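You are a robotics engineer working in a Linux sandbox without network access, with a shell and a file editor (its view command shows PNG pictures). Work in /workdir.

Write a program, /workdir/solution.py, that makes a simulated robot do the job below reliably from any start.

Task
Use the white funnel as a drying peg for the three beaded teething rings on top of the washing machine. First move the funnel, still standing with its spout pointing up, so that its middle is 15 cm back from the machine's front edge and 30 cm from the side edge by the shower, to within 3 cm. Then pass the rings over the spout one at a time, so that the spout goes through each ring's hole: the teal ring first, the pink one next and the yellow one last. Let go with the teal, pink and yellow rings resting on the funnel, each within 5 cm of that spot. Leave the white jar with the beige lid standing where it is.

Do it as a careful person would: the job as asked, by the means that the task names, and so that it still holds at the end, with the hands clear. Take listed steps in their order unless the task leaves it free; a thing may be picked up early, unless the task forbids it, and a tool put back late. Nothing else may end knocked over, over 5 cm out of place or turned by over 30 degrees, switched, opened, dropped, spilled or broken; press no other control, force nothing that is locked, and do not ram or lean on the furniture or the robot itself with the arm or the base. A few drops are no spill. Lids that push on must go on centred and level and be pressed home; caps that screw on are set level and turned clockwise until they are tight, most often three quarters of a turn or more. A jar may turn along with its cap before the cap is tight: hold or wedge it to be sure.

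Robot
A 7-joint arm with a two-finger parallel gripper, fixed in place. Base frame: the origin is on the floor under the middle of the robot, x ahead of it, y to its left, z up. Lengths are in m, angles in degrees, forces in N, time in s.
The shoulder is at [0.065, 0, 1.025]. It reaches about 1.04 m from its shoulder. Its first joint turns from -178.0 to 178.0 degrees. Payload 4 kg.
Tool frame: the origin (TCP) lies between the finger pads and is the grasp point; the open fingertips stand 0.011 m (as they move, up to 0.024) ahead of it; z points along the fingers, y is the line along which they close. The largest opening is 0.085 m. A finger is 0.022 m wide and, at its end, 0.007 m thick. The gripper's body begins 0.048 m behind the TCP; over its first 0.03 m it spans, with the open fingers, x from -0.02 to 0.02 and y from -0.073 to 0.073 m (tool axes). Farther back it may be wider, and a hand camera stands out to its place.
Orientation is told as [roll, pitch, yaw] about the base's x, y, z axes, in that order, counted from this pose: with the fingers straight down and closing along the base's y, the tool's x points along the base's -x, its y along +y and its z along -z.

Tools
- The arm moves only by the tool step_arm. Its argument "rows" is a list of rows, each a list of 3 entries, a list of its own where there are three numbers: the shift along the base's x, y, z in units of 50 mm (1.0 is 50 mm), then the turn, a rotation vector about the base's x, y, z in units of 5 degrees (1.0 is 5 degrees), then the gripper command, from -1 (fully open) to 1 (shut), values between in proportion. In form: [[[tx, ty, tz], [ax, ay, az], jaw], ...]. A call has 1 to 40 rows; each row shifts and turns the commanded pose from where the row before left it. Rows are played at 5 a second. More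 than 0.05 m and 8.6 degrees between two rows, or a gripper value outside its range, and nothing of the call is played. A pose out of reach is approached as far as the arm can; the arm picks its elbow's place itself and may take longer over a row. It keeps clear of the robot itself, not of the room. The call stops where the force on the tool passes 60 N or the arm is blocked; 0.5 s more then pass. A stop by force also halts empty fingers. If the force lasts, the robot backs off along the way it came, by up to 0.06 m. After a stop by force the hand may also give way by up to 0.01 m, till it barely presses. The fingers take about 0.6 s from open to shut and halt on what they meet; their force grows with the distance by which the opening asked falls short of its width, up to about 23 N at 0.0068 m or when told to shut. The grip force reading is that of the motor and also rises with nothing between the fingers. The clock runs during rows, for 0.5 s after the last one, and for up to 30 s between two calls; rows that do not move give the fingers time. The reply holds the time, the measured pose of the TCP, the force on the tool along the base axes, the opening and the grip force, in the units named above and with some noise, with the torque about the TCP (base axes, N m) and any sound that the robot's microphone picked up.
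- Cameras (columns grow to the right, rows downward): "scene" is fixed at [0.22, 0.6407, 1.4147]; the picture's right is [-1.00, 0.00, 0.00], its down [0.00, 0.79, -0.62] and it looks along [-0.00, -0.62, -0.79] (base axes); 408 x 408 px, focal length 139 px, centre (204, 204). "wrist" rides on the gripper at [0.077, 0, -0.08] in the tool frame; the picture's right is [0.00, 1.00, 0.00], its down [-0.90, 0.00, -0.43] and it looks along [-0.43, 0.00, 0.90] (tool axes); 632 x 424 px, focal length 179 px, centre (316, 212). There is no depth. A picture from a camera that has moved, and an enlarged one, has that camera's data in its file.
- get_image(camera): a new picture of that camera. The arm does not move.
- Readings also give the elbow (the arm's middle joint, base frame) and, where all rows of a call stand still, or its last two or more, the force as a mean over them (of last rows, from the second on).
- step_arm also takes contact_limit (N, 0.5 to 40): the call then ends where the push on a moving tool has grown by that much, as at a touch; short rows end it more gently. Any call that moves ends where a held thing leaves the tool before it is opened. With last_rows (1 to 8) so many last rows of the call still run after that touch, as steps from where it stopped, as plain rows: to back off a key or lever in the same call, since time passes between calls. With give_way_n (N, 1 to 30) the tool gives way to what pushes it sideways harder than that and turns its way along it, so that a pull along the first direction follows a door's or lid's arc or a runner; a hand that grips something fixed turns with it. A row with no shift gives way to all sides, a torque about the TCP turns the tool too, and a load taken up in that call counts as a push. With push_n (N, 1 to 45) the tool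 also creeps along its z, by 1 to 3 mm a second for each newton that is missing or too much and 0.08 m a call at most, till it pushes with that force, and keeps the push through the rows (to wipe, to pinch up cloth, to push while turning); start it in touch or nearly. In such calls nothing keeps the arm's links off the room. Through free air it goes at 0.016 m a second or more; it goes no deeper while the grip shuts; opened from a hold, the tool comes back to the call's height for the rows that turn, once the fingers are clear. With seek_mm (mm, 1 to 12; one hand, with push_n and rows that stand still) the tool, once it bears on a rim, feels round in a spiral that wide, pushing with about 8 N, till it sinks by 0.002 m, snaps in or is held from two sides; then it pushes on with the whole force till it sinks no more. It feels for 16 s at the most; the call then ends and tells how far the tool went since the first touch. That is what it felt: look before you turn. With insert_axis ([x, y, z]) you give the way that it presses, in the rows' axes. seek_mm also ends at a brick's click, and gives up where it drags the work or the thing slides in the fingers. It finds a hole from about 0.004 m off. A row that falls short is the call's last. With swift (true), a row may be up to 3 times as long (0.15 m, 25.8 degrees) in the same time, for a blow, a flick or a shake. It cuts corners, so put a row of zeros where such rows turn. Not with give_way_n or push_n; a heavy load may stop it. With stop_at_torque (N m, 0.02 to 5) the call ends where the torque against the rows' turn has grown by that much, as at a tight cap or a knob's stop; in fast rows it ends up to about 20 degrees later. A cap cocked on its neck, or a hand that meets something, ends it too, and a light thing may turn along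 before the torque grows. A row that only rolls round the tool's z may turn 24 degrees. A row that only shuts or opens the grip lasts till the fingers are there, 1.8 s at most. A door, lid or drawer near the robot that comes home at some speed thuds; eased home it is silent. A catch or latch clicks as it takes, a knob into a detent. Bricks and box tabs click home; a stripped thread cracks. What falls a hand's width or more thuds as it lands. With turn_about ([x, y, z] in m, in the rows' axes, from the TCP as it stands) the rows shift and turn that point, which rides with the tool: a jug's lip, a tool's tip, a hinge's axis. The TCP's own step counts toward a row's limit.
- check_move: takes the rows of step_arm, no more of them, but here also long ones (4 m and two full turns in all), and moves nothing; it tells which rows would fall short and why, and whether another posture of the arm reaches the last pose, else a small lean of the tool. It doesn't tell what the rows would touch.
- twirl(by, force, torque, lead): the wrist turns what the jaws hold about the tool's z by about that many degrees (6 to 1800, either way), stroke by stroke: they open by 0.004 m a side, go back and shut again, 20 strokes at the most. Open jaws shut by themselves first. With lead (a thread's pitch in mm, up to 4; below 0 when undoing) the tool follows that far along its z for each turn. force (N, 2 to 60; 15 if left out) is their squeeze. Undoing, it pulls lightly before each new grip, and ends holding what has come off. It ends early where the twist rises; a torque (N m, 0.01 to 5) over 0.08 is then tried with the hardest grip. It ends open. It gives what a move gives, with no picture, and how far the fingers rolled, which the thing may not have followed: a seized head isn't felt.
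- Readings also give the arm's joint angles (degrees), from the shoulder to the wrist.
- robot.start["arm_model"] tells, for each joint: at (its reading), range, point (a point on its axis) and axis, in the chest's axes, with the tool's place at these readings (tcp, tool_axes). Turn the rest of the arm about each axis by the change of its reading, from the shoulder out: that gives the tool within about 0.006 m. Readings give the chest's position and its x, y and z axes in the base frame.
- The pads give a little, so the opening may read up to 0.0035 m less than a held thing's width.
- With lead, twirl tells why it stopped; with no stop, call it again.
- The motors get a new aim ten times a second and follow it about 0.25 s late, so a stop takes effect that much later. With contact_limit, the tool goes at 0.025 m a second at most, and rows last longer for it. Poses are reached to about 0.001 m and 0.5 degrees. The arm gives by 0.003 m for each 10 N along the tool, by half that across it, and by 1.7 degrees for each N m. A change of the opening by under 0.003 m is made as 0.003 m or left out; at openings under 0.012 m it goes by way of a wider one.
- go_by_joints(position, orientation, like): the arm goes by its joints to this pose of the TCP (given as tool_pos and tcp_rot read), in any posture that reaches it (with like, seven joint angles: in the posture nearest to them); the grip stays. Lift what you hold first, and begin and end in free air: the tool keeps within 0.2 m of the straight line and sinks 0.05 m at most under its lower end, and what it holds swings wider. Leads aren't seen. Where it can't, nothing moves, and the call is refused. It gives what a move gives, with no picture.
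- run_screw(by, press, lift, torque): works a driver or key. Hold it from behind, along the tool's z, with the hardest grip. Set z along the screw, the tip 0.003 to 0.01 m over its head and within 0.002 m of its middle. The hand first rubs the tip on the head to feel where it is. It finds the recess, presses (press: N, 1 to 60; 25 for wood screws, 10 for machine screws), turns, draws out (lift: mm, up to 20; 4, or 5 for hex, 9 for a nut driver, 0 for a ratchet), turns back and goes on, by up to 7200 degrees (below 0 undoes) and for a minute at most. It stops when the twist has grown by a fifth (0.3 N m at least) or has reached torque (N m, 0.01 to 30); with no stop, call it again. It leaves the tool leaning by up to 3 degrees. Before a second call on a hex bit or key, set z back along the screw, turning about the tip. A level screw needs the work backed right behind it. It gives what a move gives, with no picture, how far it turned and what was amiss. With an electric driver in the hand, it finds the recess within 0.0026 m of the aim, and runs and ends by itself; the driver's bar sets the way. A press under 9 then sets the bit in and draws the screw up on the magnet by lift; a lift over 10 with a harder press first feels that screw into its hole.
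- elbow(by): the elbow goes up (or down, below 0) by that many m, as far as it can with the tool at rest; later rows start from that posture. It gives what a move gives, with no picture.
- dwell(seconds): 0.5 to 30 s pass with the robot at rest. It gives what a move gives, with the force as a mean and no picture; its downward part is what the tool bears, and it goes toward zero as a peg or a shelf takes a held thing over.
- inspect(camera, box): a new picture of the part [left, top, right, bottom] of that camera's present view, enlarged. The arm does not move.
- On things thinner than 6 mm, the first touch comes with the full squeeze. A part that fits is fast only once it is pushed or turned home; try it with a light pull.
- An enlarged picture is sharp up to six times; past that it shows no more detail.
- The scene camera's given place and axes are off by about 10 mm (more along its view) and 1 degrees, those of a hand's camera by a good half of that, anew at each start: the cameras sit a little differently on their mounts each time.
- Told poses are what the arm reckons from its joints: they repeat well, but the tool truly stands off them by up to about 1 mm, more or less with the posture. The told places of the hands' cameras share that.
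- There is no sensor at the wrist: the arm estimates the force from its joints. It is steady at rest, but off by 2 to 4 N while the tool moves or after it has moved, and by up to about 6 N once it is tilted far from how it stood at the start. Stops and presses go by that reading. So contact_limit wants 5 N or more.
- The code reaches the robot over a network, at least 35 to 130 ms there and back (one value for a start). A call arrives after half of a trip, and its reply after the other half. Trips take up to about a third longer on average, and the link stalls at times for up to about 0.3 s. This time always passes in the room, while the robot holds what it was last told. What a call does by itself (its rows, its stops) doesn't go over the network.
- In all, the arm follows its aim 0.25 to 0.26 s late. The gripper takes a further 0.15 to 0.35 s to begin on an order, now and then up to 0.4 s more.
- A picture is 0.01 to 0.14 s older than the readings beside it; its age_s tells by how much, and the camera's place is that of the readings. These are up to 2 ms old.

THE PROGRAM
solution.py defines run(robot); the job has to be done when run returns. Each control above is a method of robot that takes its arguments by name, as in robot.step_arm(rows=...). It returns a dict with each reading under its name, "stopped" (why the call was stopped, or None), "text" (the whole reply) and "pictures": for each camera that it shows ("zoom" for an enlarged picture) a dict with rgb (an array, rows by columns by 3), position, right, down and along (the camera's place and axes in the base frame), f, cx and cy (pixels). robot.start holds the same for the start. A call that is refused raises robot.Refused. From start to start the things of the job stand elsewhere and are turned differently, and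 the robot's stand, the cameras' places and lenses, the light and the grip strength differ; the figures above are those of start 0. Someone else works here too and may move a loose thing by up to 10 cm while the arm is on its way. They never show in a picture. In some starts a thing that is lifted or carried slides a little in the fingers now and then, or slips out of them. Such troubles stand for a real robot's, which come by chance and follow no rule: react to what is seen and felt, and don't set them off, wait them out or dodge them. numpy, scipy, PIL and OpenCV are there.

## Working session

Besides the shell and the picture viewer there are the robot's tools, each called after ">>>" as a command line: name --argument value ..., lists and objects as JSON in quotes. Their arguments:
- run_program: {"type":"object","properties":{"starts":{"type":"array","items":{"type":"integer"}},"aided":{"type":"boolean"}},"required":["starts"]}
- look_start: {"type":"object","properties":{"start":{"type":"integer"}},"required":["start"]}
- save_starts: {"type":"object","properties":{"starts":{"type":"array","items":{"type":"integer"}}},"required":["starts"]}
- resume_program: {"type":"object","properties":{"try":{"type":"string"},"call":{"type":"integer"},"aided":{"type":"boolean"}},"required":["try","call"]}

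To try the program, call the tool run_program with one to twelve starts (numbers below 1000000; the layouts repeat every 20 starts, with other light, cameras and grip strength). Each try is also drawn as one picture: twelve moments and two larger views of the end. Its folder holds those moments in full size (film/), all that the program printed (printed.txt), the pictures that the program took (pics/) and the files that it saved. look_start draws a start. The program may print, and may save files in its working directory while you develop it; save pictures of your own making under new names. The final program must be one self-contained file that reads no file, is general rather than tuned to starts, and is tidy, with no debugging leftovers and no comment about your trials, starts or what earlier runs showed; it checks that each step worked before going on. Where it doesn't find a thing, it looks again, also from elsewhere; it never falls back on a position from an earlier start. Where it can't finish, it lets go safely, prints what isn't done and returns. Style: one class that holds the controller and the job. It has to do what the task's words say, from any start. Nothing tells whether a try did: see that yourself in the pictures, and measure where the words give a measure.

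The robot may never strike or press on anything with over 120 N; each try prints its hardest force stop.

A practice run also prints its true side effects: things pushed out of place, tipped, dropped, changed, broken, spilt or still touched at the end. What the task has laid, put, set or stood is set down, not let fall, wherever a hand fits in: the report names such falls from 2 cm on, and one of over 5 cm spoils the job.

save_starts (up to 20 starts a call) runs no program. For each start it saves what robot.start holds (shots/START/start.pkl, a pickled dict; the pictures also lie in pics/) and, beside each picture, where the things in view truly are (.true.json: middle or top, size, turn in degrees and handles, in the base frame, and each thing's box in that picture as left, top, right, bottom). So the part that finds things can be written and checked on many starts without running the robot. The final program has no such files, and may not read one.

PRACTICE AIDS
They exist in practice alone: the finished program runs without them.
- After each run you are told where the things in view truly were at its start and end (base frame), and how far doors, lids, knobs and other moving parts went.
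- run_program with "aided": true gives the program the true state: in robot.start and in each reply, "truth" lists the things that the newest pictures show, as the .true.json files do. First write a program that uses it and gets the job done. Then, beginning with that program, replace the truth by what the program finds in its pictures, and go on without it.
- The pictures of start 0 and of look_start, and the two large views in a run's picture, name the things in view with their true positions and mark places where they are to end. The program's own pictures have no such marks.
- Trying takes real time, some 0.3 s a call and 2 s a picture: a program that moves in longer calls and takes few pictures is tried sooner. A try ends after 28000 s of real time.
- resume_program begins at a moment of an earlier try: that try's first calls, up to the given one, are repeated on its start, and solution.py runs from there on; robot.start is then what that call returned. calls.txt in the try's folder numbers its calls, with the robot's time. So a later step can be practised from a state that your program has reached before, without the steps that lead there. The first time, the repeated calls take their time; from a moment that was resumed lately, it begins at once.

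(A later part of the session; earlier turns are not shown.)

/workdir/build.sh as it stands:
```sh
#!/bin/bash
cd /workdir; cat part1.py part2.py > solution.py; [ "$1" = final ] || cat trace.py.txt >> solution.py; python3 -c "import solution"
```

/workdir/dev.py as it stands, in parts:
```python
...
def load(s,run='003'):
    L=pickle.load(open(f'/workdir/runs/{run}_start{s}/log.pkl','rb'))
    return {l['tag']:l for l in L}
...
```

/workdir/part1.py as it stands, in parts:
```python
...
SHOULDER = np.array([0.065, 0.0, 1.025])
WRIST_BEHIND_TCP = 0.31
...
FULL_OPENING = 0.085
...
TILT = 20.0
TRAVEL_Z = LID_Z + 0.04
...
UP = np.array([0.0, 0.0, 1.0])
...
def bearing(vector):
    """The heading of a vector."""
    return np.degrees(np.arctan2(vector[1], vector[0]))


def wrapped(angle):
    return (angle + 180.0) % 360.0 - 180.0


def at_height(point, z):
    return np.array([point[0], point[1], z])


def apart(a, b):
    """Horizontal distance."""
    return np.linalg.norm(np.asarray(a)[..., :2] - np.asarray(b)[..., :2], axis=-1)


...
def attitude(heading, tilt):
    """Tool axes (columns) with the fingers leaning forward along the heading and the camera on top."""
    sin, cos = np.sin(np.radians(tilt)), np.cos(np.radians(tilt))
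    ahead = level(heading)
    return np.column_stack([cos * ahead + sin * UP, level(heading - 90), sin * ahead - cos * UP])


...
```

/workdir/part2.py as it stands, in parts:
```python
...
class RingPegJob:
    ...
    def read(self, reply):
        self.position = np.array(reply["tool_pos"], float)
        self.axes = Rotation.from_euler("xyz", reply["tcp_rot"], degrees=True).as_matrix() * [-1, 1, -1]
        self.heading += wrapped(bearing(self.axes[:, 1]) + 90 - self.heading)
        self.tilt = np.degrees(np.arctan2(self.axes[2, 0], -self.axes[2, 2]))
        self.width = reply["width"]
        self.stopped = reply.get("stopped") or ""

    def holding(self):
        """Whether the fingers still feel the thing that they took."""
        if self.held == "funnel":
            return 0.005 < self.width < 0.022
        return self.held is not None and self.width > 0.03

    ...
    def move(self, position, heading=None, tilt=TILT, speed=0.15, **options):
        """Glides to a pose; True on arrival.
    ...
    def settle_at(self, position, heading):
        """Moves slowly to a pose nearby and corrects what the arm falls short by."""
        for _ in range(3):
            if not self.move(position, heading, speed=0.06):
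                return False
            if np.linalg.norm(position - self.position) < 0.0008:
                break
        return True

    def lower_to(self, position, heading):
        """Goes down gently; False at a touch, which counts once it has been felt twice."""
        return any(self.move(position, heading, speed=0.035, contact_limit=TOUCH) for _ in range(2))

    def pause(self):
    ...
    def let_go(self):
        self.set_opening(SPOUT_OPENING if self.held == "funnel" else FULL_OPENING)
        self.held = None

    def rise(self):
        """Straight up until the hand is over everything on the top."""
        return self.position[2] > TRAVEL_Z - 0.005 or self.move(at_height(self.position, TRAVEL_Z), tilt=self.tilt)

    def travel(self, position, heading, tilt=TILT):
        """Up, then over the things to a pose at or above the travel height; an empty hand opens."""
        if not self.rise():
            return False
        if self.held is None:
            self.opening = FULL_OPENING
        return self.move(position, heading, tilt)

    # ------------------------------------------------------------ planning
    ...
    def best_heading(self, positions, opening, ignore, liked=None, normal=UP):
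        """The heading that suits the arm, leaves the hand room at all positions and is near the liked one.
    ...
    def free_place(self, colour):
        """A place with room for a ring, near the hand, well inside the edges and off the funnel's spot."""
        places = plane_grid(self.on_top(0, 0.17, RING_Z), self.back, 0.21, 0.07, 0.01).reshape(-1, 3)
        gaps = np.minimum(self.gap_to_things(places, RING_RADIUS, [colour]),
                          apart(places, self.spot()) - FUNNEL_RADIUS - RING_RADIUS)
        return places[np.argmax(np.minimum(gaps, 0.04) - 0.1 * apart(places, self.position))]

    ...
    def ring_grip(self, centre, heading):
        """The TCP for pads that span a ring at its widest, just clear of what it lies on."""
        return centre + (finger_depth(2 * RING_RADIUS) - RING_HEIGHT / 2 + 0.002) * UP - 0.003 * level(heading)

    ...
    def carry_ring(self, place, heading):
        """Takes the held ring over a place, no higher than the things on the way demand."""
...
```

```bash
cd /workdir && grep -E '^#[0-9]+ t=' runs/016_start55/trace.txt | sed -E 's/ F\[[^]]*\]//; s/ w=\S+ g=\S+//' | cut -c1-330 | sed -n 1,62p; python3 - <<'E'
import pickle
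m=pickle.load(open('/workdir/shots/0/start.pkl','rb'))['arm_model']
print(m)
E
```

```text
#1 t=81.6 n=7 [0.1629, 0.2839, 1.1999] [-0.1, 19.9, -109.1] j=[99, -17, 18, 95, 9, 82, -10]  
#3 t=85.3 n=11 [0.4195, 0.345, 1.057] [0.4, 50.1, -135.2] j=[131, -3, 88, 127, 26, 3, -23]  
#5 t=88.4 n=9 [0.2834, 0.2122, 1.1803] [0.1, 19.9, -136.0] j=[83, -18, 25, 98, 13, 79, -15]  
#9 t=91.0 n=6 [0.3977, 0.1348, 1.1801] [0.0, 19.8, -134.9] j=[87, -16, 54, 92, 8, 78, 14]  
#12 t=94.2 n=11 [0.2004, 0.333, 1.18] [0.1, 20.1, -135.2] j=[88, -7, 11, 92, 12, 78, -34]  
#15 t=96.6 n=7 [0.3707, 0.3035, 1.18] [0.0, 20.1, -135.2] j=[72, 1, 30, 84, -1, 75, 2]  
#18 t=99.3 n=8 [0.4964, 0.1485, 1.18] [0.0, 20.1, -135.2] j=[53, 9, 51, 78, -20, 81, 42]  
#20 t=103.8 n=18 [0.3212, 0.3475, 1.0368] [0.0, 19.8, -51.9] j=[60, 18, 29, 92, -29, 76, 104]  
#22 t=106.1 n=3 [0.3212, 0.3473, 1.0367] [-0.1, 19.8, -52.0] j=[60, 18, 29, 92, -29, 76, 104]  
#23 t=107.3 n=3 [0.3212, 0.3473, 1.0367] [-0.1, 19.8, -52.0] j=[60, 18, 29, 92, -29, 76, 104]  
#24 t=112.1 n=21 [0.3531, 0.3468, 1.037] [-0.2, 20.1, -147.5] j=[91, 9, 43, 104, -1, 50, -17]  
#25 t=113.6 n=5 [0.3536, 0.3478, 0.9638] [-0.1, 20.0, -147.5] j=[88, 15, 42, 113, -8, 37, -11]  
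#26 t=116.1 n=7c [0.3528, 0.3476, 0.9254] [-0.1, 20.0, -147.5] j=[85, 19, 38, 116, -12, 30, -8]  
#27 t=118.8 n=7c [0.311, 0.3527, 0.9244] [0.4, 20.0, -147.2] j=[95, 17, 42, 120, -7, 29, -18]  
#28 t=120.9 n=5 [0.3108, 0.3523, 1.0375] [-0.3, 20.3, -147.4] j=[88, 6, 30, 107, 7, 50, -30]  
#29 t=123.1 n=8 [0.2847, 0.2192, 1.1794] [0.2, 19.8, -135.1] j=[88, -18, 28, 98, 14, 79, -16]  
#31 t=127.5 n=17 [0.2931, 0.3417, 1.0368] [-0.2, 19.8, -57.0] j=[166, -27, 104, 99, 9, 65, 61]  
#34 t=128.9 n=2 [0.2819, 0.3534, 1.0369] [0.2, 20.2, -53.3] j=[169, -28, 104, 99, 10, 65, 62]  
#35 t=131.1 n=8 [0.2819, 0.3538, 0.9011] [-0.1, 19.8, -53.9] j=[176, -42, 109, 112, 30, 47, 48]  
#37 t=132.3 n=2 [0.2827, 0.3532, 0.8893] [0.0, 20.3, -53.4] j=[175, -45, 108, 113, 33, 46, 47]  
#38 t=133.8 n=4c [0.2824, 0.3529, 0.8714] [-0.1, 19.8, -53.4] j=[175, -50, 105, 114, 42, 47, 39]  
#39 t=135.3 n=3 [0.2832, 0.3532, 0.8723] [-0.1, 19.9, -53.4] j=[175, -50, 105, 114, 42, 47, 39]  
#40 t=136.3 n=2 [0.2816, 0.353, 0.8743] [0.2, 19.8, -53.6] j=[175, -50, 105, 115, 42, 46, 38]  
#41 t=137.5 n=3 [0.2819, 0.3527, 0.8751] [0.4, 19.8, -53.6] j=[175, -49, 105, 115, 42, 46, 38]  
#42 t=138.6 n=3 [0.282, 0.3528, 0.8751] [0.4, 19.8, -53.5] j=[175, -49, 105, 115, 42, 46, 38]  
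#43 t=140.2 n=5 [0.2824, 0.3531, 0.9059] [-0.2, 19.9, -53.8] j=[173, -48, 101, 112, 38, 52, 40]  
#45 t=144.1 n=34 [0.2908, 0.3645, 0.9067] [0.0, 20.4, -104.7] j=[175, -48, 91, 123, 68, 52, -43]  ['out of reach, approached as far as the arm can: row 13 (row 13: joint 1 at its end (1 is at the shoulder); short by 0.001 m and 3.0 degrees)']
#46 t=144.9 n=3 [0.2909, 0.3643, 0.9067] [0.0, 20.4, -104.7] j=[175, -48, 91, 123, 68, 52, -43]  ['out of reach, approached as far as the arm can: row 1 (row 1: joint 1 at its end (1 is at the shoulder); short by 0.015 m and 1.0 degrees)']
#47 t=145.7 n=3 [0.291, 0.3659, 0.9076] [0.0, 20.4, -105.2] j=[176, -48, 91, 123, 68, 52, -43]  ['out of reach, approached as far as the arm can: row 1 (row 1: joint 1 at its end (1 is at the shoulder); short by 0.015 m and 1.0 degrees)']
#48 t=146.5 n=3 [0.2909, 0.3663, 0.9083] [-0.4, 20.7, -105.3] j=[175, -48, 91, 123, 68, 52, -43]  ['out of reach, approached as far as the arm can: row 1 (row 1: joint 1 at its end (1 is at the shoulder); short by 0.014 m and 0.0 degrees)']
#49 t=148.1 n=3 [0.291, 0.3662, 0.9081] [0.0, 21.0, -105.2] j=[175, -48, 91, 123, 69, 51, -44]  
#50 t=149.2 n=3 [0.2909, 0.3662, 0.908] [0.0, 21.0, -105.2] j=[175, -48, 91, 123, 69, 51, -44]  
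#51 t=151.0 n=6 [0.2903, 0.3664, 1.0374] [0.0, 21.0, -105.2] j=[168, -42, 74, 108, 50, 68, -30]  
#52 t=153.1 n=8 [0.2854, 0.2194, 1.1793] [0.0, 19.8, -135.0] j=[136, -34, 42, 98, 37, 93, -45]  
#54 t=157.2 n=16 [0.2999, 0.3544, 1.0371] [0.0, 19.9, -61.3] j=[175, -62, 65, 98, 52, 89, 14]  
#57 t=158.7 n=2 [0.2918, 0.3679, 1.0375] [0.1, 20.0, -57.7] j=[175, -58, 70, 97, 49, 85, 20]  
#58 t=160.8 n=8 [0.2908, 0.3677, 0.9007] [0.0, 20.0, -57.7] j=[175, -68, 82, 111, 61, 70, 15]  
#60 t=162.1 n=2 [0.2914, 0.3673, 0.8896] [0.1, 20.0, -57.3] j=[175, -68, 84, 112, 62, 68, 16]  
#61 t=163.6 n=4c [0.2918, 0.3678, 0.8712] [0.0, 20.0, -57.7] j=[175, -67, 88, 113, 62, 63, 17]  
#62 t=165.4 n=3 [0.292, 0.3677, 0.872] [0.0, 20.0, -57.7] j=[175, -67, 88, 113, 62, 63, 17]  
#63 t=166.9 n=2 [0.2916, 0.3678, 0.8755] [-0.2, 20.0, -57.8] j=[175, -66, 88, 112, 61, 64, 17]  
#64 t=168.1 n=3 [0.2916, 0.3677, 0.8756] [0.0, 20.0, -57.7] j=[175, -66, 88, 113, 62, 64, 17]  
#65 t=169.6 n=5 [0.2911, 0.3679, 0.9051] [-0.2, 20.0, -57.8] j=[175, -64, 85, 110, 58, 67, 18]  
#67 t=172.9 n=33 [0.2948, 0.3715, 0.9055] [-0.2, 20.2, -99.1] j=[175, -48, 94, 120, 64, 50, -32]  ['out of reach, approached as far as the arm can: row 12 (row 12: joint 1 at its end (1 is at the shoulder); short by 0.002 m and 7.0 degrees)']
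#68 t=173.6 n=3 [0.2949, 0.3716, 0.9054] [-0.3, 20.2, -99.1] j=[175, -48, 94, 120, 64, 50, -32]  ['out of reach, approached as far as the arm can: row 1 (row 1: joint 1 at its end (1 is at the shoulder); short by 0.014 m and 1.0 degrees)']
#69 t=174.4 n=3 [0.2944, 0.3723, 0.9065] [-0.2, 20.2, -99.1] j=[176, -48, 94, 120, 64, 50, -32]  ['out of reach, approached as far as the arm can: row 1 (row 1: joint 1 at its end (1 is at the shoulder); short by 0.014 m and 1.0 degrees)']
#70 t=175.2 n=3 [0.2945, 0.3722, 0.9065] [-0.2, 20.2, -99.1] j=[176, -48, 94, 120, 64, 50, -32]  ['out of reach, approached as far as the arm can: row 1 (row 1: joint 1 at its end (1 is at the shoulder); short by 0.013 m and 1.0 degrees)']
#71 t=176.8 n=3 [0.2945, 0.3721, 0.9063] [-0.5, 20.4, -99.6] j=[175, -48, 94, 121, 64, 49, -32]  
#72 t=177.9 n=3 [0.2945, 0.3721, 0.9063] [-0.5, 20.4, -99.6] j=[175, -48, 94, 121, 64, 49, -32]  
#73 t=179.7 n=6 [0.2936, 0.3722, 1.0367] [0.2, 20.4, -99.3] j=[169, -42, 77, 106, 48, 67, -21]  
#74 t=182.0 n=9 [0.2853, 0.2197, 1.1803] [-0.1, 20.3, -135.0] j=[132, -32, 41, 98, 35, 91, -42]  
#76 t=186.0 n=15 [0.3005, 0.361, 1.0373] [0.2, 19.6, -68.9] j=[172, -56, 70, 100, 50, 82, 9]  
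#79 t=187.5 n=2 [0.2921, 0.3772, 1.0369] [0.0, 20.1, -65.3] j=[176, -57, 71, 98, 50, 82, 12]  
#80 t=189.6 n=8 [0.2925, 0.3762, 0.9013] [0.0, 20.1, -64.9] j=[175, -63, 86, 112, 60, 64, 9]  
#82 t=191.2 n=3 [0.2936, 0.3761, 0.8899] [-0.1, 20.1, -65.4] j=[175, -57, 94, 113, 56, 55, 14]  
#83 t=192.1 n=2 [0.2935, 0.3761, 0.8898] [-0.1, 20.1, -65.4] j=[175, -57, 94, 113, 56, 55, 14]  
#84 t=193.2 n=2 [0.2942, 0.3765, 0.8892] [0.4, 20.1, -65.2] j=[175, -57, 94, 113, 56, 55, 13]  
#85 t=194.0 n=4c [0.2943, 0.3765, 0.8893] [0.4, 20.1, -65.2] j=[175, -57, 94, 113, 56, 55, 13]  ['out of reach, approached as far as the arm can: row 1 (row 1: joint 1 at its end (1 is at the shoulder); short by 0.005 m and 0.0 degrees)']
#86 t=195.0 n=4c [0.2951, 0.3772, 0.8848] [0.4, 20.2, -65.2] j=[176, -58, 94, 113, 57, 54, 13]  ['out of reach, approached as far as the arm can: row 2 (row 2: joint 1 at its end (1 is at the shoulder); short by 0.01 m and 1.0 degrees)']
#87 t=196.9 n=7 [0.2953, 0.3768, 1.0376] [0.1, 20.2, -65.4] j=[172, -49, 79, 98, 41, 74, 21]  
#88 t=200.6 n=15 [0.2849, 0.2193, 1.179] [0.2, 20.1, -135.0] j=[118, -26, 40, 99, 28, 85, -33]  
#90 t=204.5 n=15 [0.3002, 0.3616, 1.0375] [-0.1, 19.8, -69.3] j=[168, -46, 80, 100, 39, 72, 19]  
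{'at': [88.88, 7.84, 0.09, 88.89, -0.04, 83.17, 91.22], 'range': [[-175.0, 175.0], [-126.0, 126.0], [-175.0, 175.0], [2.0, 145.0], [-175.0, 175.0], [-117.0, 117.0], [-175.0, 175.0]], 'point': [[0.06, 0.0, -0.1284], [0.0654, -0.0001, 0.0], [0.0723, 0.0285, 0.2084], [0.0665, 0.0573, 0.4168], [0.0645, 0.2644, 0.3924], [0.0666, 0.3696, 0.38], [0.0663, 0.3698, 0.2126]], 'axis': [[0.0, 0.0, 1.0], [-0.9998, 0.0196, 0.0], [-0.0027, -0.1364, -0.9907], [-0.9998, 0.0212, -0.0002], [-0.0211, -0.9929, 0.1171], [-0.9998, 0.0213, 0.0004], [0.0004, -0.0017, 1.0]], 'slides': [False, False, False, False, False, False, False], 'tcp': [0.0663, 0.3701, 0.0705], 'tool_axes': [[-1.0, 0.0, 0.0004], [0.0, 1.0, 0.0017], [-0.0004, 0.0017, -1.0]]}
```

```bash
cd /workdir && python3 - <<'E'
import glob,re,numpy as np
for d in sorted(glob.glob('runs/01[0-47]*')):
    J=[];P=[]
    for l in open(d+'/trace.txt'):
        k=re.search(r'n=\w+ (\[.*?\]) (\[.*?\]).*j=(\[.*?\])',l)
        if k: J.append(eval(k.group(3))); P.append(eval(k.group(1)))
    J=np.array(J);P=np.array(P)
    print(d[5:], ' '.join(f'j{i+1}:{J[:,i].min()}..{J[:,i].max()}' for i in range(7)), 'j2min low', J[P[:,2]<1.06,1].min())
E
```

```text
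010_start0 j1:33..111 j2:-16..52 j3:-3..72 j4:38..141 j5:-44..4 j6:-12..81 j7:-14..71 j2min low -15
010_start1 j1:32..116 j2:-27..43 j3:4..79 j4:64..138 j5:-61..2 j6:-13..81 j7:-39..75 j2min low -27
010_start2 j1:25..85 j2:-15..38 j3:-7..57 j4:76..145 j5:-61..29 j6:-8..81 j7:-19..72 j2min low -14
010_start4 j1:35..68 j2:-16..49 j3:-16..10 j4:50..145 j5:-12..20 j6:-7..82 j7:-42..58 j2min low -12
010_start6 j1:47..110 j2:-22..46 j3:2..76 j4:66..145 j5:-52..21 j6:3..82 j7:-34..78 j2min low -22
010_start7 j1:20..122 j2:-25..37 j3:-19..73 j4:76..141 j5:-57..2 j6:-21..82 j7:-10..73 j2min low -25
011_start11 j1:21..62 j2:-16..41 j3:-17..6 j4:68..117 j5:-51..19 j6:8..82 j7:-27..58 j2min low 2
011_start14 j1:42..93 j2:-22..33 j3:1..56 j4:90..130 j5:-70..16 j6:10..81 j7:-21..99 j2min low -3
011_start16 j1:12..50 j2:-16..46 j3:-21..1 j4:59..113 j5:-32..13 j6:9..83 j7:-21..44 j2min low 9
011_start25 j1:24..83 j2:-16..35 j3:-13..32 j4:81..126 j5:-45..3 j6:7..81 j7:-8..51 j2min low 1
011_start29 j1:42..91 j2:-21..38 j3:2..56 j4:78..124 j5:-67..16 j6:10..81 j7:-68..76 j2min low 2
011_start30 j1:7..71 j2:-16..40 j3:-9..34 j4:63..114 j5:-46..9 j6:8..87 j7:-20..103 j2min low 11
011_start32 j1:10..63 j2:-17..36 j3:-23..15 j4:79..129 j5:-60..1 j6:12..83 j7:-12..74 j2min low -1
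011_start33 j1:-3..60 j2:-17..57 j3:-35..3 j4:23..120 j5:-23..27 j6:9..93 j7:-74..37 j2min low 6
011_start35 j1:32..82 j2:-17..34 j3:-13..27 j4:82..137 j5:-29..9 j6:3..82 j7:-16..38 j2min low -8
011_start37 j1:41..86 j2:-16..36 j3:10..49 j4:82..129 j5:-75..4 j6:15..81 j7:-3..84 j2min low -2
011_start38 j1:66..114 j2:-9..42 j3:9..66 j4:72..113 j5:-52..12 j6:8..90 j7:-15..68 j2min low 13
011_start8 j1:11..66 j2:-17..39 j3:-24..16 j4:72..122 j5:-31..10 j6:6..83 j7:-24..65 j2min low 5
012_start40 j1:47..94 j2:-17..44 j3:12..54 j4:64..110 j5:-54..7 j6:12..81 j7:-12..58 j2min low 15
012_start41 j1:20..75 j2:-15..30 j3:-2..37 j4:47..120 j5:-58..1 j6:14..91 j7:-8..68 j2min low 6
012_start43 j1:29..80 j2:-16..39 j3:-3..43 j4:56..110 j5:-50..4 j6:9..87 j7:-14..103 j2min low 12
012_start46 j1:13..70 j2:-18..43 j3:-29..30 j4:64..133 j5:-15..21 j6:3..83 j7:-34..51 j2min low -6
012_start52 j1:14..69 j2:-16..30 j3:-12..24 j4:58..118 j5:-64..6 j6:15..87 j7:-16..76 j2min low 8
012_start55 j1:8..65 j2:-17..35 j3:-32..3 j4:81..137 j5:-26..37 j6:3..83 j7:-60..77 j2min low -8
013_start40 j1:46..100 j2:-16..69 j3:11..86 j4:9..121 j5:-60..6 j6:12..118 j7:-115..72 j2min low 5
013_start41 j1:25..114 j2:-15..68 j3:-2..97 j4:47..120 j5:-59..0 j6:14..102 j7:-85..69 j2min low 6
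013_start43 j1:33..91 j2:-16..67 j3:-3..82 j4:42..110 j5:-47..14 j6:9..105 j7:-105..74 j2min low 12
013_start46 j1:14..111 j2:-22..59 j3:-29..83 j4:64..127 j5:-38..22 j6:3..95 j7:-117..65 j2min low -6
013_start52 j1:19..111 j2:-21..56 j3:-12..97 j4:73..134 j5:-65..20 j6:15..88 j7:-77..88 j2min low -9
013_start55 j1:8..97 j2:-21..37 j3:-30..59 j4:78..124 j5:-31..18 j6:4..83 j7:-110..102 j2min low 2
014_start33 j1:4..85 j2:-17..60 j3:-28..69 j4:30..122 j5:-33..16 j6:10..95 j7:-101..58 j2min low 6
014_start35 j1:34..109 j2:-20..47 j3:-11..72 j4:82..138 j5:-54..16 j6:4..82 j7:-100..67 j2min low -14
014_start43 j1:33..90 j2:-16..68 j3:-3..84 j4:42..110 j5:-49..2 j6:10..106 j7:-95..76 j2min low 12
014_start46 j1:14..108 j2:-21..61 j3:-29..86 j4:65..127 j5:-39..23 j6:3..96 j7:-118..69 j2min low -6
014_start6 j1:57..141 j2:-25..59 j3:12..83 j4:65..127 j5:-36..26 j6:4..94 j7:-105..67 j2min low -9
014_start66 j1:53..111 j2:-22..64 j3:-4..92 j4:65..127 j5:-47..20 j6:3..98 j7:-107..74 j2min low -8
017_start43 j1:36..96 j2:-19..61 j3:12..65 j4:30..110 j5:-62..13 j6:12..107 j7:-91..67 j2min low 14
```

```bash
cd /workdir && export OMP_NUM_THREADS=1 OPENBLAS_NUM_THREADS=1 && cat > t19.py <<'E'
import glob,re,numpy as np,pickle
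from part1 import *
from multiprocessing import Pool
R=Rotation
m=pickle.load(open('/workdir/shots/0/start.pkl','rb'))['arm_model']
def fk(j):
    P=np.array(m['point']+[m['tcp']],float);A=np.array(m['axis'],float);T=np.array(m['tool_axes'],float).T
    for i in range(7):
        r=R.from_rotvec(A[i]*np.radians(j[i]-m['at'][i])).as_matrix()
        P[i+1:]=(P[i+1:]-P[i])@r.T+P[i]; A[i+1:]=A[i+1:]@r.T; T=r@T
    return P+[0,0,1.025],T
def ik(p,ax,like):
    def f(j):
        P,T=fk(j); return np.r_[1000*(P[-1]-p),300*R.from_matrix(T@ax.T).as_rotvec(),0.02*(j-like)]
    return least_squares(f,like).x
def one(d):
    S=[];o=[]
    for l in open(d+'/trace.txt'):
        k=re.search(r'^(#\d+).*n=\w+ (\[.*?\]) (\[.*?\]).*j=(\[.*?\])',l)
        if k: S.append((k.group(1),*[np.array(eval(k.group(i)),float) for i in (2,3,4)]))
    for a,b in zip(S,S[1:]):
        if a[1][2]>1.15 and b[1][2]<1.07 and abs(b[2][1]-20)<2:
            ax=R.from_euler('xyz',b[2],degrees=True).as_matrix()*[-1,1,-1]; h=bearing(ax[:,1])+90
            p=b[1]+0.05*UP; az=bearing(p-.31*ax[:,2]-SHOULDER)
            j=ik(p,ax,np.array([az,10,0,95,0,70,wrapped(h-az)]))
            W=np.array([fk(a[3]+(j-a[3])*t)[0][-1] for t in np.linspace(0,1,21)])
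            u=(W[-1]-W[0])/np.linalg.norm(W[-1]-W[0]); dev=np.linalg.norm(np.cross(W-W[0],u),axis=1).max()
            out=(apart(W,SHOULDER).max()-max(apart(W[0],SHOULDER),apart(W[-1],SHOULDER)))
            o.append((dev,W[-1,2]-W[:,2].min(),out,d[5:],b[0],a[3].round().tolist(),j.round().tolist()))
    return o
O=sum(Pool().map(one,sorted(glob.glob('runs/01[0-7]*'))),[])
print(len(O),np.percentile([o[:3] for o in O],[50,90,100],axis=0).round(3))
for k in range(3):
    for o in sorted(O,key=lambda o:-o[k])[:5]: print(np.round(o[:3],3),*o[3:])
    print()
E
python3 t19.py
```

```text
multiprocessing.pool.RemoteTraceback: 
"""
Traceback (most recent call last):
  File "/workdir/t19.py", line 18, in one
    for l in open(d+'/trace.txt'):
             ~~~~^^^^^^^^^^^^^^^^
FileNotFoundError: [Errno 2] No such file or directory: 'runs/015_start35/trace.txt'
"""

The above exception was the direct cause of the following exception:

Traceback (most recent call last):
  File "/workdir/t19.py", line 31, in <module>
    O=sum(Pool().map(one,sorted(glob.glob('runs/01[0-7]*'))),[])
          ~~~~~~~~~~^^^^^^^^^^^^^^^^^^^^^^^^^^^^^^^^^^^^^^^^
FileNotFoundError: [Errno 2] No such file or directory: 'runs/015_start35/trace.txt'
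```

```bash
cd /workdir && export OMP_NUM_THREADS=1 OPENBLAS_NUM_THREADS=1 && sed -i "s/01\[0-7\]/01[0-46-7]/" t19.py && python3 t19.py
```

```text
247 [[0.019 0.    0.   ]
 [0.05  0.    0.   ]
 [0.104 0.    0.001]]
[0.104 0.    0.   ] 011_start33 #79 [-3.0, 3.0, -30.0, 83.0, -5.0, 75.0, 19.0] [60.0, 60.0, 13.0, 2.0, 7.0, 109.0, -61.0]
[0.103 0.    0.   ] 013_start40 #202 [97.0, -3.0, 59.0, 87.0, 0.0, 75.0, 7.0] [57.0, 61.0, 43.0, 1.0, -21.0, 124.0, -106.0]
[0.071 0.    0.   ] 014_start6 #66 [108.0, -23.0, 37.0, 98.0, 23.0, 82.0, -26.0] [52.0, 31.0, -4.0, 60.0, -12.0, 74.0, 45.0]
[0.07 0.   0.  ] 016_start55 #54 [136.0, -34.0, 42.0, 98.0, 37.0, 93.0, -45.0] [40.0, 11.0, -3.0, 90.0, -19.0, 75.0, 81.0]
[0.069 0.    0.   ] 013_start40 #108 [100.0, -4.0, 62.0, 87.0, 1.0, 74.0, 6.0] [51.0, 47.0, -5.0, 31.0, -11.0, 88.0, 46.0]

[0.017 0.    0.   ] 010_start0 #9 [51.0, -1.0, 18.0, 86.0, -3.0, 75.0, 11.0] [40.0, 31.0, 3.0, 59.0, 4.0, 71.0, -16.0]
[0.016 0.    0.   ] 010_start0 #29 [59.0, -1.0, 24.0, 86.0, -3.0, 75.0, 9.0] [61.0, 15.0, 0.0, 85.0, -1.0, 60.0, 1.0]
[0.038 0.    0.   ] 010_start0 #58 [51.0, -1.0, 16.0, 86.0, -3.0, 75.0, 10.0] [51.0, 47.0, -5.0, 30.0, -11.0, 88.0, 45.0]
[0.004 0.    0.   ] 010_start0 #89 [56.0, -1.0, 21.0, 87.0, -3.0, 75.0, 10.0] [46.0, 4.0, 0.0, 98.0, -0.0, 58.0, 1.0]
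[0.007 0.    0.   ] 010_start1 #9 [64.0, 0.0, 38.0, 86.0, -6.0, 75.0, 19.0] [18.0, 11.0, -0.0, 88.0, -4.0, 61.0, 11.0]

[0.006 0.    0.001] 011_start32 #87 [40.0, -5.0, 15.0, 90.0, -6.0, 76.0, 20.0] [43.0, -3.0, 0.0, 106.0, -1.0, 58.0, 2.0]
[0.005 0.    0.   ] 014_start33 #89 [65.0, 0.0, 40.0, 85.0, -7.0, 75.0, 20.0] [40.0, 4.0, 0.0, 99.0, -0.0, 58.0, 1.0]
[0.005 0.    0.   ] 011_start33 #110 [12.0, 2.0, -14.0, 83.0, -6.0, 76.0, 19.0] [39.0, 3.0, 0.0, 99.0, -1.0, 58.0, 2.0]
[0.017 0.    0.   ] 010_start0 #9 [51.0, -1.0, 18.0, 86.0, -3.0, 75.0, 11.0] [40.0, 31.0, 3.0, 59.0, 4.0, 71.0, -16.0]
[0.016 0.    0.   ] 010_start0 #29 [59.0, -1.0, 24.0, 86.0, -3.0, 75.0, 9.0] [61.0, 15.0, 0.0, 85.0, -1.0, 60.0, 1.0]
```

```bash
cd /workdir && python3 - <<'E'
s=open('part2.py').read()
def rep(a,b):
    global s
    assert s.count(a)==1,(s.count(a),a)
    s=s.replace(a,b)
rep('''    def travel(self, position, heading, tilt=TILT):
        """Up, then over the things to a pose at or above the travel height; an empty hand opens."""
        if not self.rise():
            return False
        if self.held is None:
            self.opening = FULL_OPENING
        return self.move(position, heading, tilt)
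''','''    def swing(self, position, heading, tilt):
        """Goes to a pose by the joints, if the arm can, and ends with the elbow up and the shoulder untwisted."""
        axes = attitude(heading, tilt)
        azimuth = bearing(position - WRIST_BEHIND_TCP * axes[:, 2] - SHOULDER)
        orientation = Rotation.from_matrix(axes * [-1, 1, -1]).as_euler("xyz", degrees=True)
        with contextlib.suppress(self.robot.Refused):
            self.read(self.robot.go_by_joints(position=position.tolist(), orientation=orientation.tolist(),
                                              like=[azimuth, 10, 0, 95, 0, 70, wrapped(heading - azimuth)]))

    def travel(self, position, heading, tilt=TILT):
        """Takes the empty hand up, and then open over the things to a pose at or above the travel height.

        Coming down from a lookout, the upper arm passes the vertical, where a straight line may twist the shoulder.
        """
        if not self.rise():
            return False
        if self.position[2] > TRAVEL_Z + 0.1 > position[2]:
            self.swing(position + 0.02 * UP, heading, tilt)
        self.opening = FULL_OPENING
        return self.move(position, heading, tilt)
''')
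rep('''        for _ in range(3):
            if not self.holding():
                break
            place = self.free_place(self.held)
            heading = self.best_heading(self.ring_grip(place, self.back), FULL_OPENING, [self.held], self.heading)
            grip = self.ring_grip(place, heading) + 0.003 * UP
            if self.carry_ring(grip, heading) and self.move(grip + 0.03 * UP, heading, speed=0.1):
                self.lower_to(grip, heading)
                break
        self.let_go()
''','''        for _ in range(3):
            place = self.free_place(self.held)
            heading = self.best_heading(self.ring_grip(place, self.back), FULL_OPENING, [self.held], self.heading)
            grip = self.ring_grip(place, heading) + 0.004 * UP
            if not self.holding() or (self.carry_ring(grip, heading) and self.move(grip + 0.03 * UP, speed=0.1)):
                break
        if self.holding():
            self.lower_to(at_height(self.position, grip[2]), self.heading)
        self.let_go()
''')
open('part2.py','w').write(s)
E
./build.sh
```

```text
(no output)
```

>>> resume_program --try "013_start55" --call 58 --aided true

```text
start 55: the program ran to its end; ended at 258 s after 130 calls; force stops 0; side effects: teether tipped; teether was dropped, not set down; teething ring was let fall 8 cm into its place; picture: runs/018_start55/film.png
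truly, at the start (base frame, m): funnel middle [0.505, 0.204, 0.912], turned 44.0 degrees; washer top top [0.394, 0.327, 0.85], turned -45.0 degrees; teething ring middle [0.181, 0.433, 0.858], turned -106.0 degrees; teething ring middle [0.254, 0.545, 0.858], turned -175.0 degrees; teething ring middle [0.297, 0.269, 0.858], turned 147.0 degrees; scent bead jar middle [0.508, 0.382, 0.917], turned 41.0 degrees; jar lid middle [0.508, 0.382, 0.991], turned 41.0 degrees; washer program dial middle [0.271, 0.205, 0.783], turned to 0.0 degrees (shut 0.0, open 310.0); toilet roll middle [0.674, 0.431, 1.027], turned 147.0 degrees; toilet roll middle [0.758, 0.348, 1.027], turned -119.0 degrees; toilet roll middle [0.606, 0.506, 1.172], turned -25.0 degrees; toilet roll middle [0.596, 0.517, 1.027], turned 53.0 degrees; toilet roll middle [0.672, 0.432, 0.929], turned 100.0 degrees; toilet roll middle [0.591, 0.515, 0.929], turned 6.0 degrees
truly, at the end (base frame, m): funnel middle [0.396, 0.318, 0.912], turned 43.0 degrees; washer top top [0.394, 0.327, 0.85], turned -45.0 degrees; teething ring middle [0.395, 0.318, 0.918], turned -153.0 degrees; teething ring middle [0.395, 0.318, 0.935], turned 85.0 degrees; teething ring middle [0.395, 0.318, 0.952], turned 67.0 degrees; scent bead jar middle [0.508, 0.382, 0.917], turned 41.0 degrees; jar lid middle [0.508, 0.382, 0.991], turned 41.0 degrees; washer program dial middle [0.271, 0.205, 0.783], turned to 0.0 degrees (shut 0.0, open 310.0); toilet roll middle [0.606, 0.506, 1.172], turned -25.0 degrees; toilet roll middle [0.503, 0.6, 1.172], turned -72.0 degrees
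truly, parts that move: washer program dial turns from 0 (shut) to 310 (open) degrees: 0 at the start, 0 to 0 on the way, 0 at the end; washer door turns from 0 (shut) to 125 (open) degrees: 0 at the start, 0 to 0 on the way, 0 at the end
Done: the funnel is 9 mm from its spot and bears the rings in the order teal, pink, yellow.
```

```bash
cd /workdir && python3 sm.py 018; grep -E '^#[0-9]+ t=' runs/018_start55/trace.txt | sed -E 's/ F\[[^]]*\]//; s/ w=\S+ g=\S+//' | cut -c1-230 | sed -n 1,70p
```

```text
018_start55 cal0.88 TIP t-#29 t+ ok p+ ok y+ ok | Done: the funnel is 9 mm from its spot and bears the rings in the order teal, pink, yellow.
#1 t=81.6 n=7 [0.1632, 0.2837, 1.2] [0.1, 20.0, -108.8] j=[99, -17, 18, 95, 9, 82, -9]  
#3 t=86.8 n=0 [0.4192, 0.3471, 1.0766] [0.1, 49.9, -135.4] j=[52, 0, 8, 123, -6, 7, 7]  
#4 t=87.8 n=2 [0.4199, 0.3479, 1.0572] [0.3, 49.9, -135.4] j=[50, 2, 6, 125, -13, 3, 13]  
#6 t=90.7 n=9 [0.2831, 0.214, 1.1804] [-0.2, 20.5, -136.0] j=[54, -16, 7, 98, 3, 77, -3]  
#10 t=93.3 n=6 [0.399, 0.1355, 1.1798] [0.0, 19.7, -134.7] j=[49, -8, 30, 91, -5, 78, 28]  
#13 t=96.5 n=11 [0.1991, 0.3316, 1.1799] [0.1, 19.8, -134.2] j=[63, -6, -11, 91, 8, 78, -28]  
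#16 t=98.9 n=7 [0.37, 0.3039, 1.1799] [0.2, 20.1, -134.6] j=[49, 2, 5, 84, -1, 74, 2]  
#19 t=101.6 n=8 [0.4978, 0.1492, 1.1793] [-0.3, 20.3, -134.8] j=[27, 8, 20, 78, -15, 79, 38]  
#21 t=105.0 n=0 [0.3208, 0.3475, 1.0571] [-0.2, 19.8, -55.8] j=[26, 16, -17, 90, -16, 73, 86]  
#22 t=106.0 n=2 [0.3218, 0.3473, 1.0368] [0.3, 20.3, -56.0] j=[26, 17, -17, 93, -16, 69, 88]  
#24 t=108.3 n=3 [0.3216, 0.3473, 1.037] [0.3, 20.2, -56.0] j=[26, 17, -17, 93, -16, 69, 88]  
#25 t=109.5 n=3 [0.3216, 0.3473, 1.037] [0.3, 20.2, -56.0] j=[26, 17, -17, 93, -16, 69, 88]  
#26 t=114.1 n=20 [0.353, 0.3474, 1.0366] [-0.1, 19.9, -147.0] j=[49, 9, -6, 103, 11, 51, -28]  
#27 t=115.6 n=5 [0.3525, 0.3477, 0.9643] [-0.1, 19.9, -147.5] j=[50, 14, -6, 111, 15, 38, -33]  
#28 t=118.2 n=7c [0.3529, 0.3479, 0.9248] [-0.1, 19.9, -147.5] j=[51, 17, -4, 115, 17, 30, -36]  
#29 t=120.8 n=8c [0.3111, 0.3523, 0.9242] [0.0, 20.5, -147.5] j=[59, 15, -3, 119, 21, 30, -46]  
#30 t=122.4 n=5 [0.3104, 0.3523, 1.0374] [0.3, 20.2, -147.2] j=[56, 6, -6, 105, 14, 52, -36]  
#31 t=124.6 n=8 [0.2858, 0.219, 1.1801] [-0.3, 20.2, -134.8] j=[52, -15, 6, 98, 2, 77, -1]  
#33 t=130.1 n=0 [0.2918, 0.34, 1.0572] [0.1, 20.0, -56.9] j=[35, 11, -7, 95, -20, 71, 87]  
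#34 t=131.0 n=2 [0.2906, 0.3394, 1.0365] [0.0, 20.0, -56.9] j=[35, 12, -7, 98, -20, 68, 88]  
#37 t=132.4 n=2 [0.2824, 0.3538, 1.0373] [-0.2, 20.0, -53.9] j=[36, 14, -8, 96, -19, 69, 88]  
#38 t=134.6 n=8 [0.2818, 0.3539, 0.9008] [0.0, 20.0, -53.3] j=[35, 24, -11, 111, -22, 45, 97]  
#40 t=135.8 n=2 [0.2813, 0.3533, 0.8895] [0.1, 20.0, -53.7] j=[35, 25, -11, 112, -22, 43, 98]  
#41 t=137.3 n=4c [0.2822, 0.3536, 0.8711] [0.1, 19.9, -53.2] j=[34, 27, -12, 113, -23, 40, 99]  
#42 t=138.8 n=3 [0.2825, 0.3536, 0.8723] [0.1, 20.0, -53.2] j=[34, 27, -12, 113, -23, 40, 99]  
#43 t=139.8 n=2 [0.2816, 0.3534, 0.8743] [0.1, 19.9, -53.8] j=[34, 27, -12, 113, -23, 40, 99]  
#44 t=141.0 n=3 [0.2818, 0.3531, 0.875] [0.3, 19.9, -53.8] j=[34, 27, -12, 113, -23, 40, 99]  
#45 t=142.1 n=3 [0.2817, 0.3533, 0.875] [0.4, 19.9, -53.8] j=[34, 27, -12, 113, -23, 40, 99]  
#46 t=143.7 n=5 [0.2819, 0.3533, 0.9051] [-0.3, 20.0, -53.4] j=[34, 24, -12, 110, -21, 46, 96]  
#48 t=152.6 n=34 [0.3029, 0.3865, 0.9051] [-0.3, 20.1, 144.0] j=[98, 36, 42, 96, -4, 58, -94]  
#49 t=154.1 n=5 [0.3027, 0.3858, 1.0158] [0.1, 20.1, 144.2] j=[99, 29, 44, 85, 0, 75, -94]  
#50 t=155.7 n=5 [0.3591, 0.3447, 1.0157] [0.0, 19.8, 143.7] j=[91, 27, 45, 88, 1, 71, -86]  
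#53 t=157.4 n=4 [0.3951, 0.3175, 1.016] [0.2, 20.1, 143.8] j=[88, 27, 48, 89, 0, 69, -80]  
#55 t=160.2 n=7c [0.3949, 0.3185, 0.9765] [-0.5, 19.9, 143.5] j=[87, 29, 46, 94, -1, 62, -81]  
#57 t=163.4 n=7c [0.3944, 0.3174, 0.9376] [0.3, 20.1, 143.6] j=[86, 32, 45, 97, -2, 57, -82]  
#58 t=164.8 n=3 [0.3945, 0.3186, 0.9387] [0.2, 20.1, 143.7] j=[86, 32, 45, 97, -2, 57, -82]  
#59 t=165.9 n=3 [0.3945, 0.3186, 0.9387] [0.2, 20.1, 143.7] j=[86, 32, 45, 97, -2, 57, -82]  
#60 t=167.5 n=5 [0.3943, 0.3184, 1.0371] [0.2, 20.1, 143.7] j=[87, 26, 47, 86, 2, 73, -81]  
#61 t=168.7 n=3 [0.3592, 0.3435, 1.047] [0.1, 20.1, 143.7] j=[92, 25, 46, 84, 2, 76, -86]  
#63 t=173.5 n=18 [0.2859, 0.2185, 1.1795] [0.0, 20.1, -134.8] j=[97, -20, 33, 98, 18, 80, -20]  
#65 t=176.4 n=0 [0.2476, 0.5273, 1.057] [0.1, 20.1, -109.2] j=[73, 20, 4, 83, -2, 57, 2]  
#66 t=177.3 n=2 [0.2462, 0.5261, 1.0365] [0.1, 20.1, -108.7] j=[72, 21, 3, 86, -2, 53, 3]  
#69 t=178.7 n=2 [0.254, 0.5433, 1.0369] [-0.3, 19.8, -109.3] j=[72, 24, 3, 82, -2, 55, 2]  
#70 t=180.9 n=8 [0.2529, 0.542, 0.9014] [0.1, 20.1, -109.2] j=[71, 31, 2, 96, -2, 32, 2]  
#72 t=182.3 n=3 [0.2535, 0.5418, 0.8897] [0.1, 20.0, -108.7] j=[71, 32, 1, 97, -2, 31, 3]  
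#73 t=183.8 n=4c [0.2537, 0.5418, 0.871] [0.1, 20.0, -109.2] j=[71, 34, 2, 98, -2, 28, 2]  
#74 t=185.6 n=3 [0.2534, 0.5418, 0.8719] [0.1, 20.1, -109.2] j=[71, 34, 2, 98, -2, 28, 2]  
#75 t=187.0 n=2 [0.2539, 0.5416, 0.8749] [-0.1, 19.8, -109.3] j=[71, 34, 1, 98, -2, 29, 3]  
#76 t=188.2 n=3 [0.2538, 0.5416, 0.8752] [-0.1, 19.8, -109.3] j=[71, 34, 1, 98, -2, 29, 3]  
#77 t=189.3 n=3 [0.2538, 0.5416, 0.8752] [-0.1, 19.8, -109.3] j=[71, 34, 1, 98, -2, 29, 3]  
#78 t=190.9 n=5 [0.2537, 0.5424, 0.9053] [-0.1, 19.8, -109.3] j=[71, 31, 1, 95, -2, 34, 2]  
#80 t=196.4 n=23 [0.3033, 0.3855, 0.9056] [0.0, 20.2, 144.2] j=[101, 38, 49, 96, -10, 59, -89]  
#81 t=198.3 n=5 [0.303, 0.3857, 1.016] [0.0, 20.2, 143.9] j=[99, 29, 45, 85, 0, 75, -93]  
#82 t=199.9 n=5 [0.3594, 0.3443, 1.015] [-0.2, 19.8, 143.9] j=[92, 27, 46, 88, 1, 71, -86]  
#86 t=201.8 n=4 [0.3911, 0.3225, 1.0147] [0.2, 20.1, 144.0] j=[87, 27, 46, 88, 1, 69, -82]  
#88 t=204.4 n=7c [0.3912, 0.3205, 0.9791] [0.2, 20.1, 144.0] j=[88, 29, 46, 93, 0, 63, -82]  
#90 t=206.4 n=5c [0.3906, 0.3214, 0.9571] [0.0, 19.7, 144.0] j=[87, 30, 45, 95, -2, 60, -82]  
#91 t=208.2 n=3 [0.3906, 0.3214, 0.9572] [0.0, 19.7, 143.9] j=[87, 30, 45, 95, -2, 60, -82]  
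#92 t=209.4 n=3 [0.3906, 0.3214, 0.9572] [0.0, 19.7, 143.9] j=[87, 30, 45, 95, -2, 60, -82]  
#93 t=210.7 n=4 [0.3906, 0.3217, 1.0373] [0.0, 19.7, 143.9] j=[88, 25, 46, 86, 1, 73, -81]  
#94 t=211.9 n=3 [0.3587, 0.3441, 1.0466] [-0.4, 20.3, 144.0] j=[92, 25, 46, 85, 2, 75, -86]  
#96 t=216.7 n=18 [0.2855, 0.218, 1.1801] [0.2, 20.1, -134.6] j=[98, -20, 32, 98, 18, 80, -20]  
#98 t=220.5 n=0 [0.285, 0.2541, 1.0567] [0.1, 20.2, -130.6] j=[37, -9, -9, 116, -3, 53, 5]  
#99 t=221.5 n=2 [0.2851, 0.2541, 1.0374] [-0.1, 19.7, -131.2] j=[37, -8, -9, 119, -3, 49, 4]  
#102 t=222.8 n=2 [0.2952, 0.2675, 1.0373] [0.1, 20.3, -130.6] j=[37, -6, -10, 117, -2, 48, 4]  
#103 t=225.0 n=8 [0.2952, 0.2662, 0.9004] [0.1, 19.9, -130.7] j=[39, 8, -10, 134, 4, 18, -3]  
#105 t=226.2 n=2 [0.2948, 0.2671, 0.89] [0.1, 19.9, -130.7] j=[40, 10, -9, 135, 6, 15, -5]  
#106 t=227.2 n=2 [0.2954, 0.2662, 0.8888] [-0.4, 20.1, -130.8] j=[38, 10, -11, 136, 5, 14, -3]  
#107 t=228.7 n=4c [0.2945, 0.2663, 0.8712] [0.0, 19.8, -130.7] j=[42, 13, -7, 137, 8, 10, -7]  
#108 t=230.2 n=3 [0.2944, 0.2665, 0.8725] [0.0, 19.9, -131.2] j=[43, 13, -6, 137, 8, 10, -8]  
```

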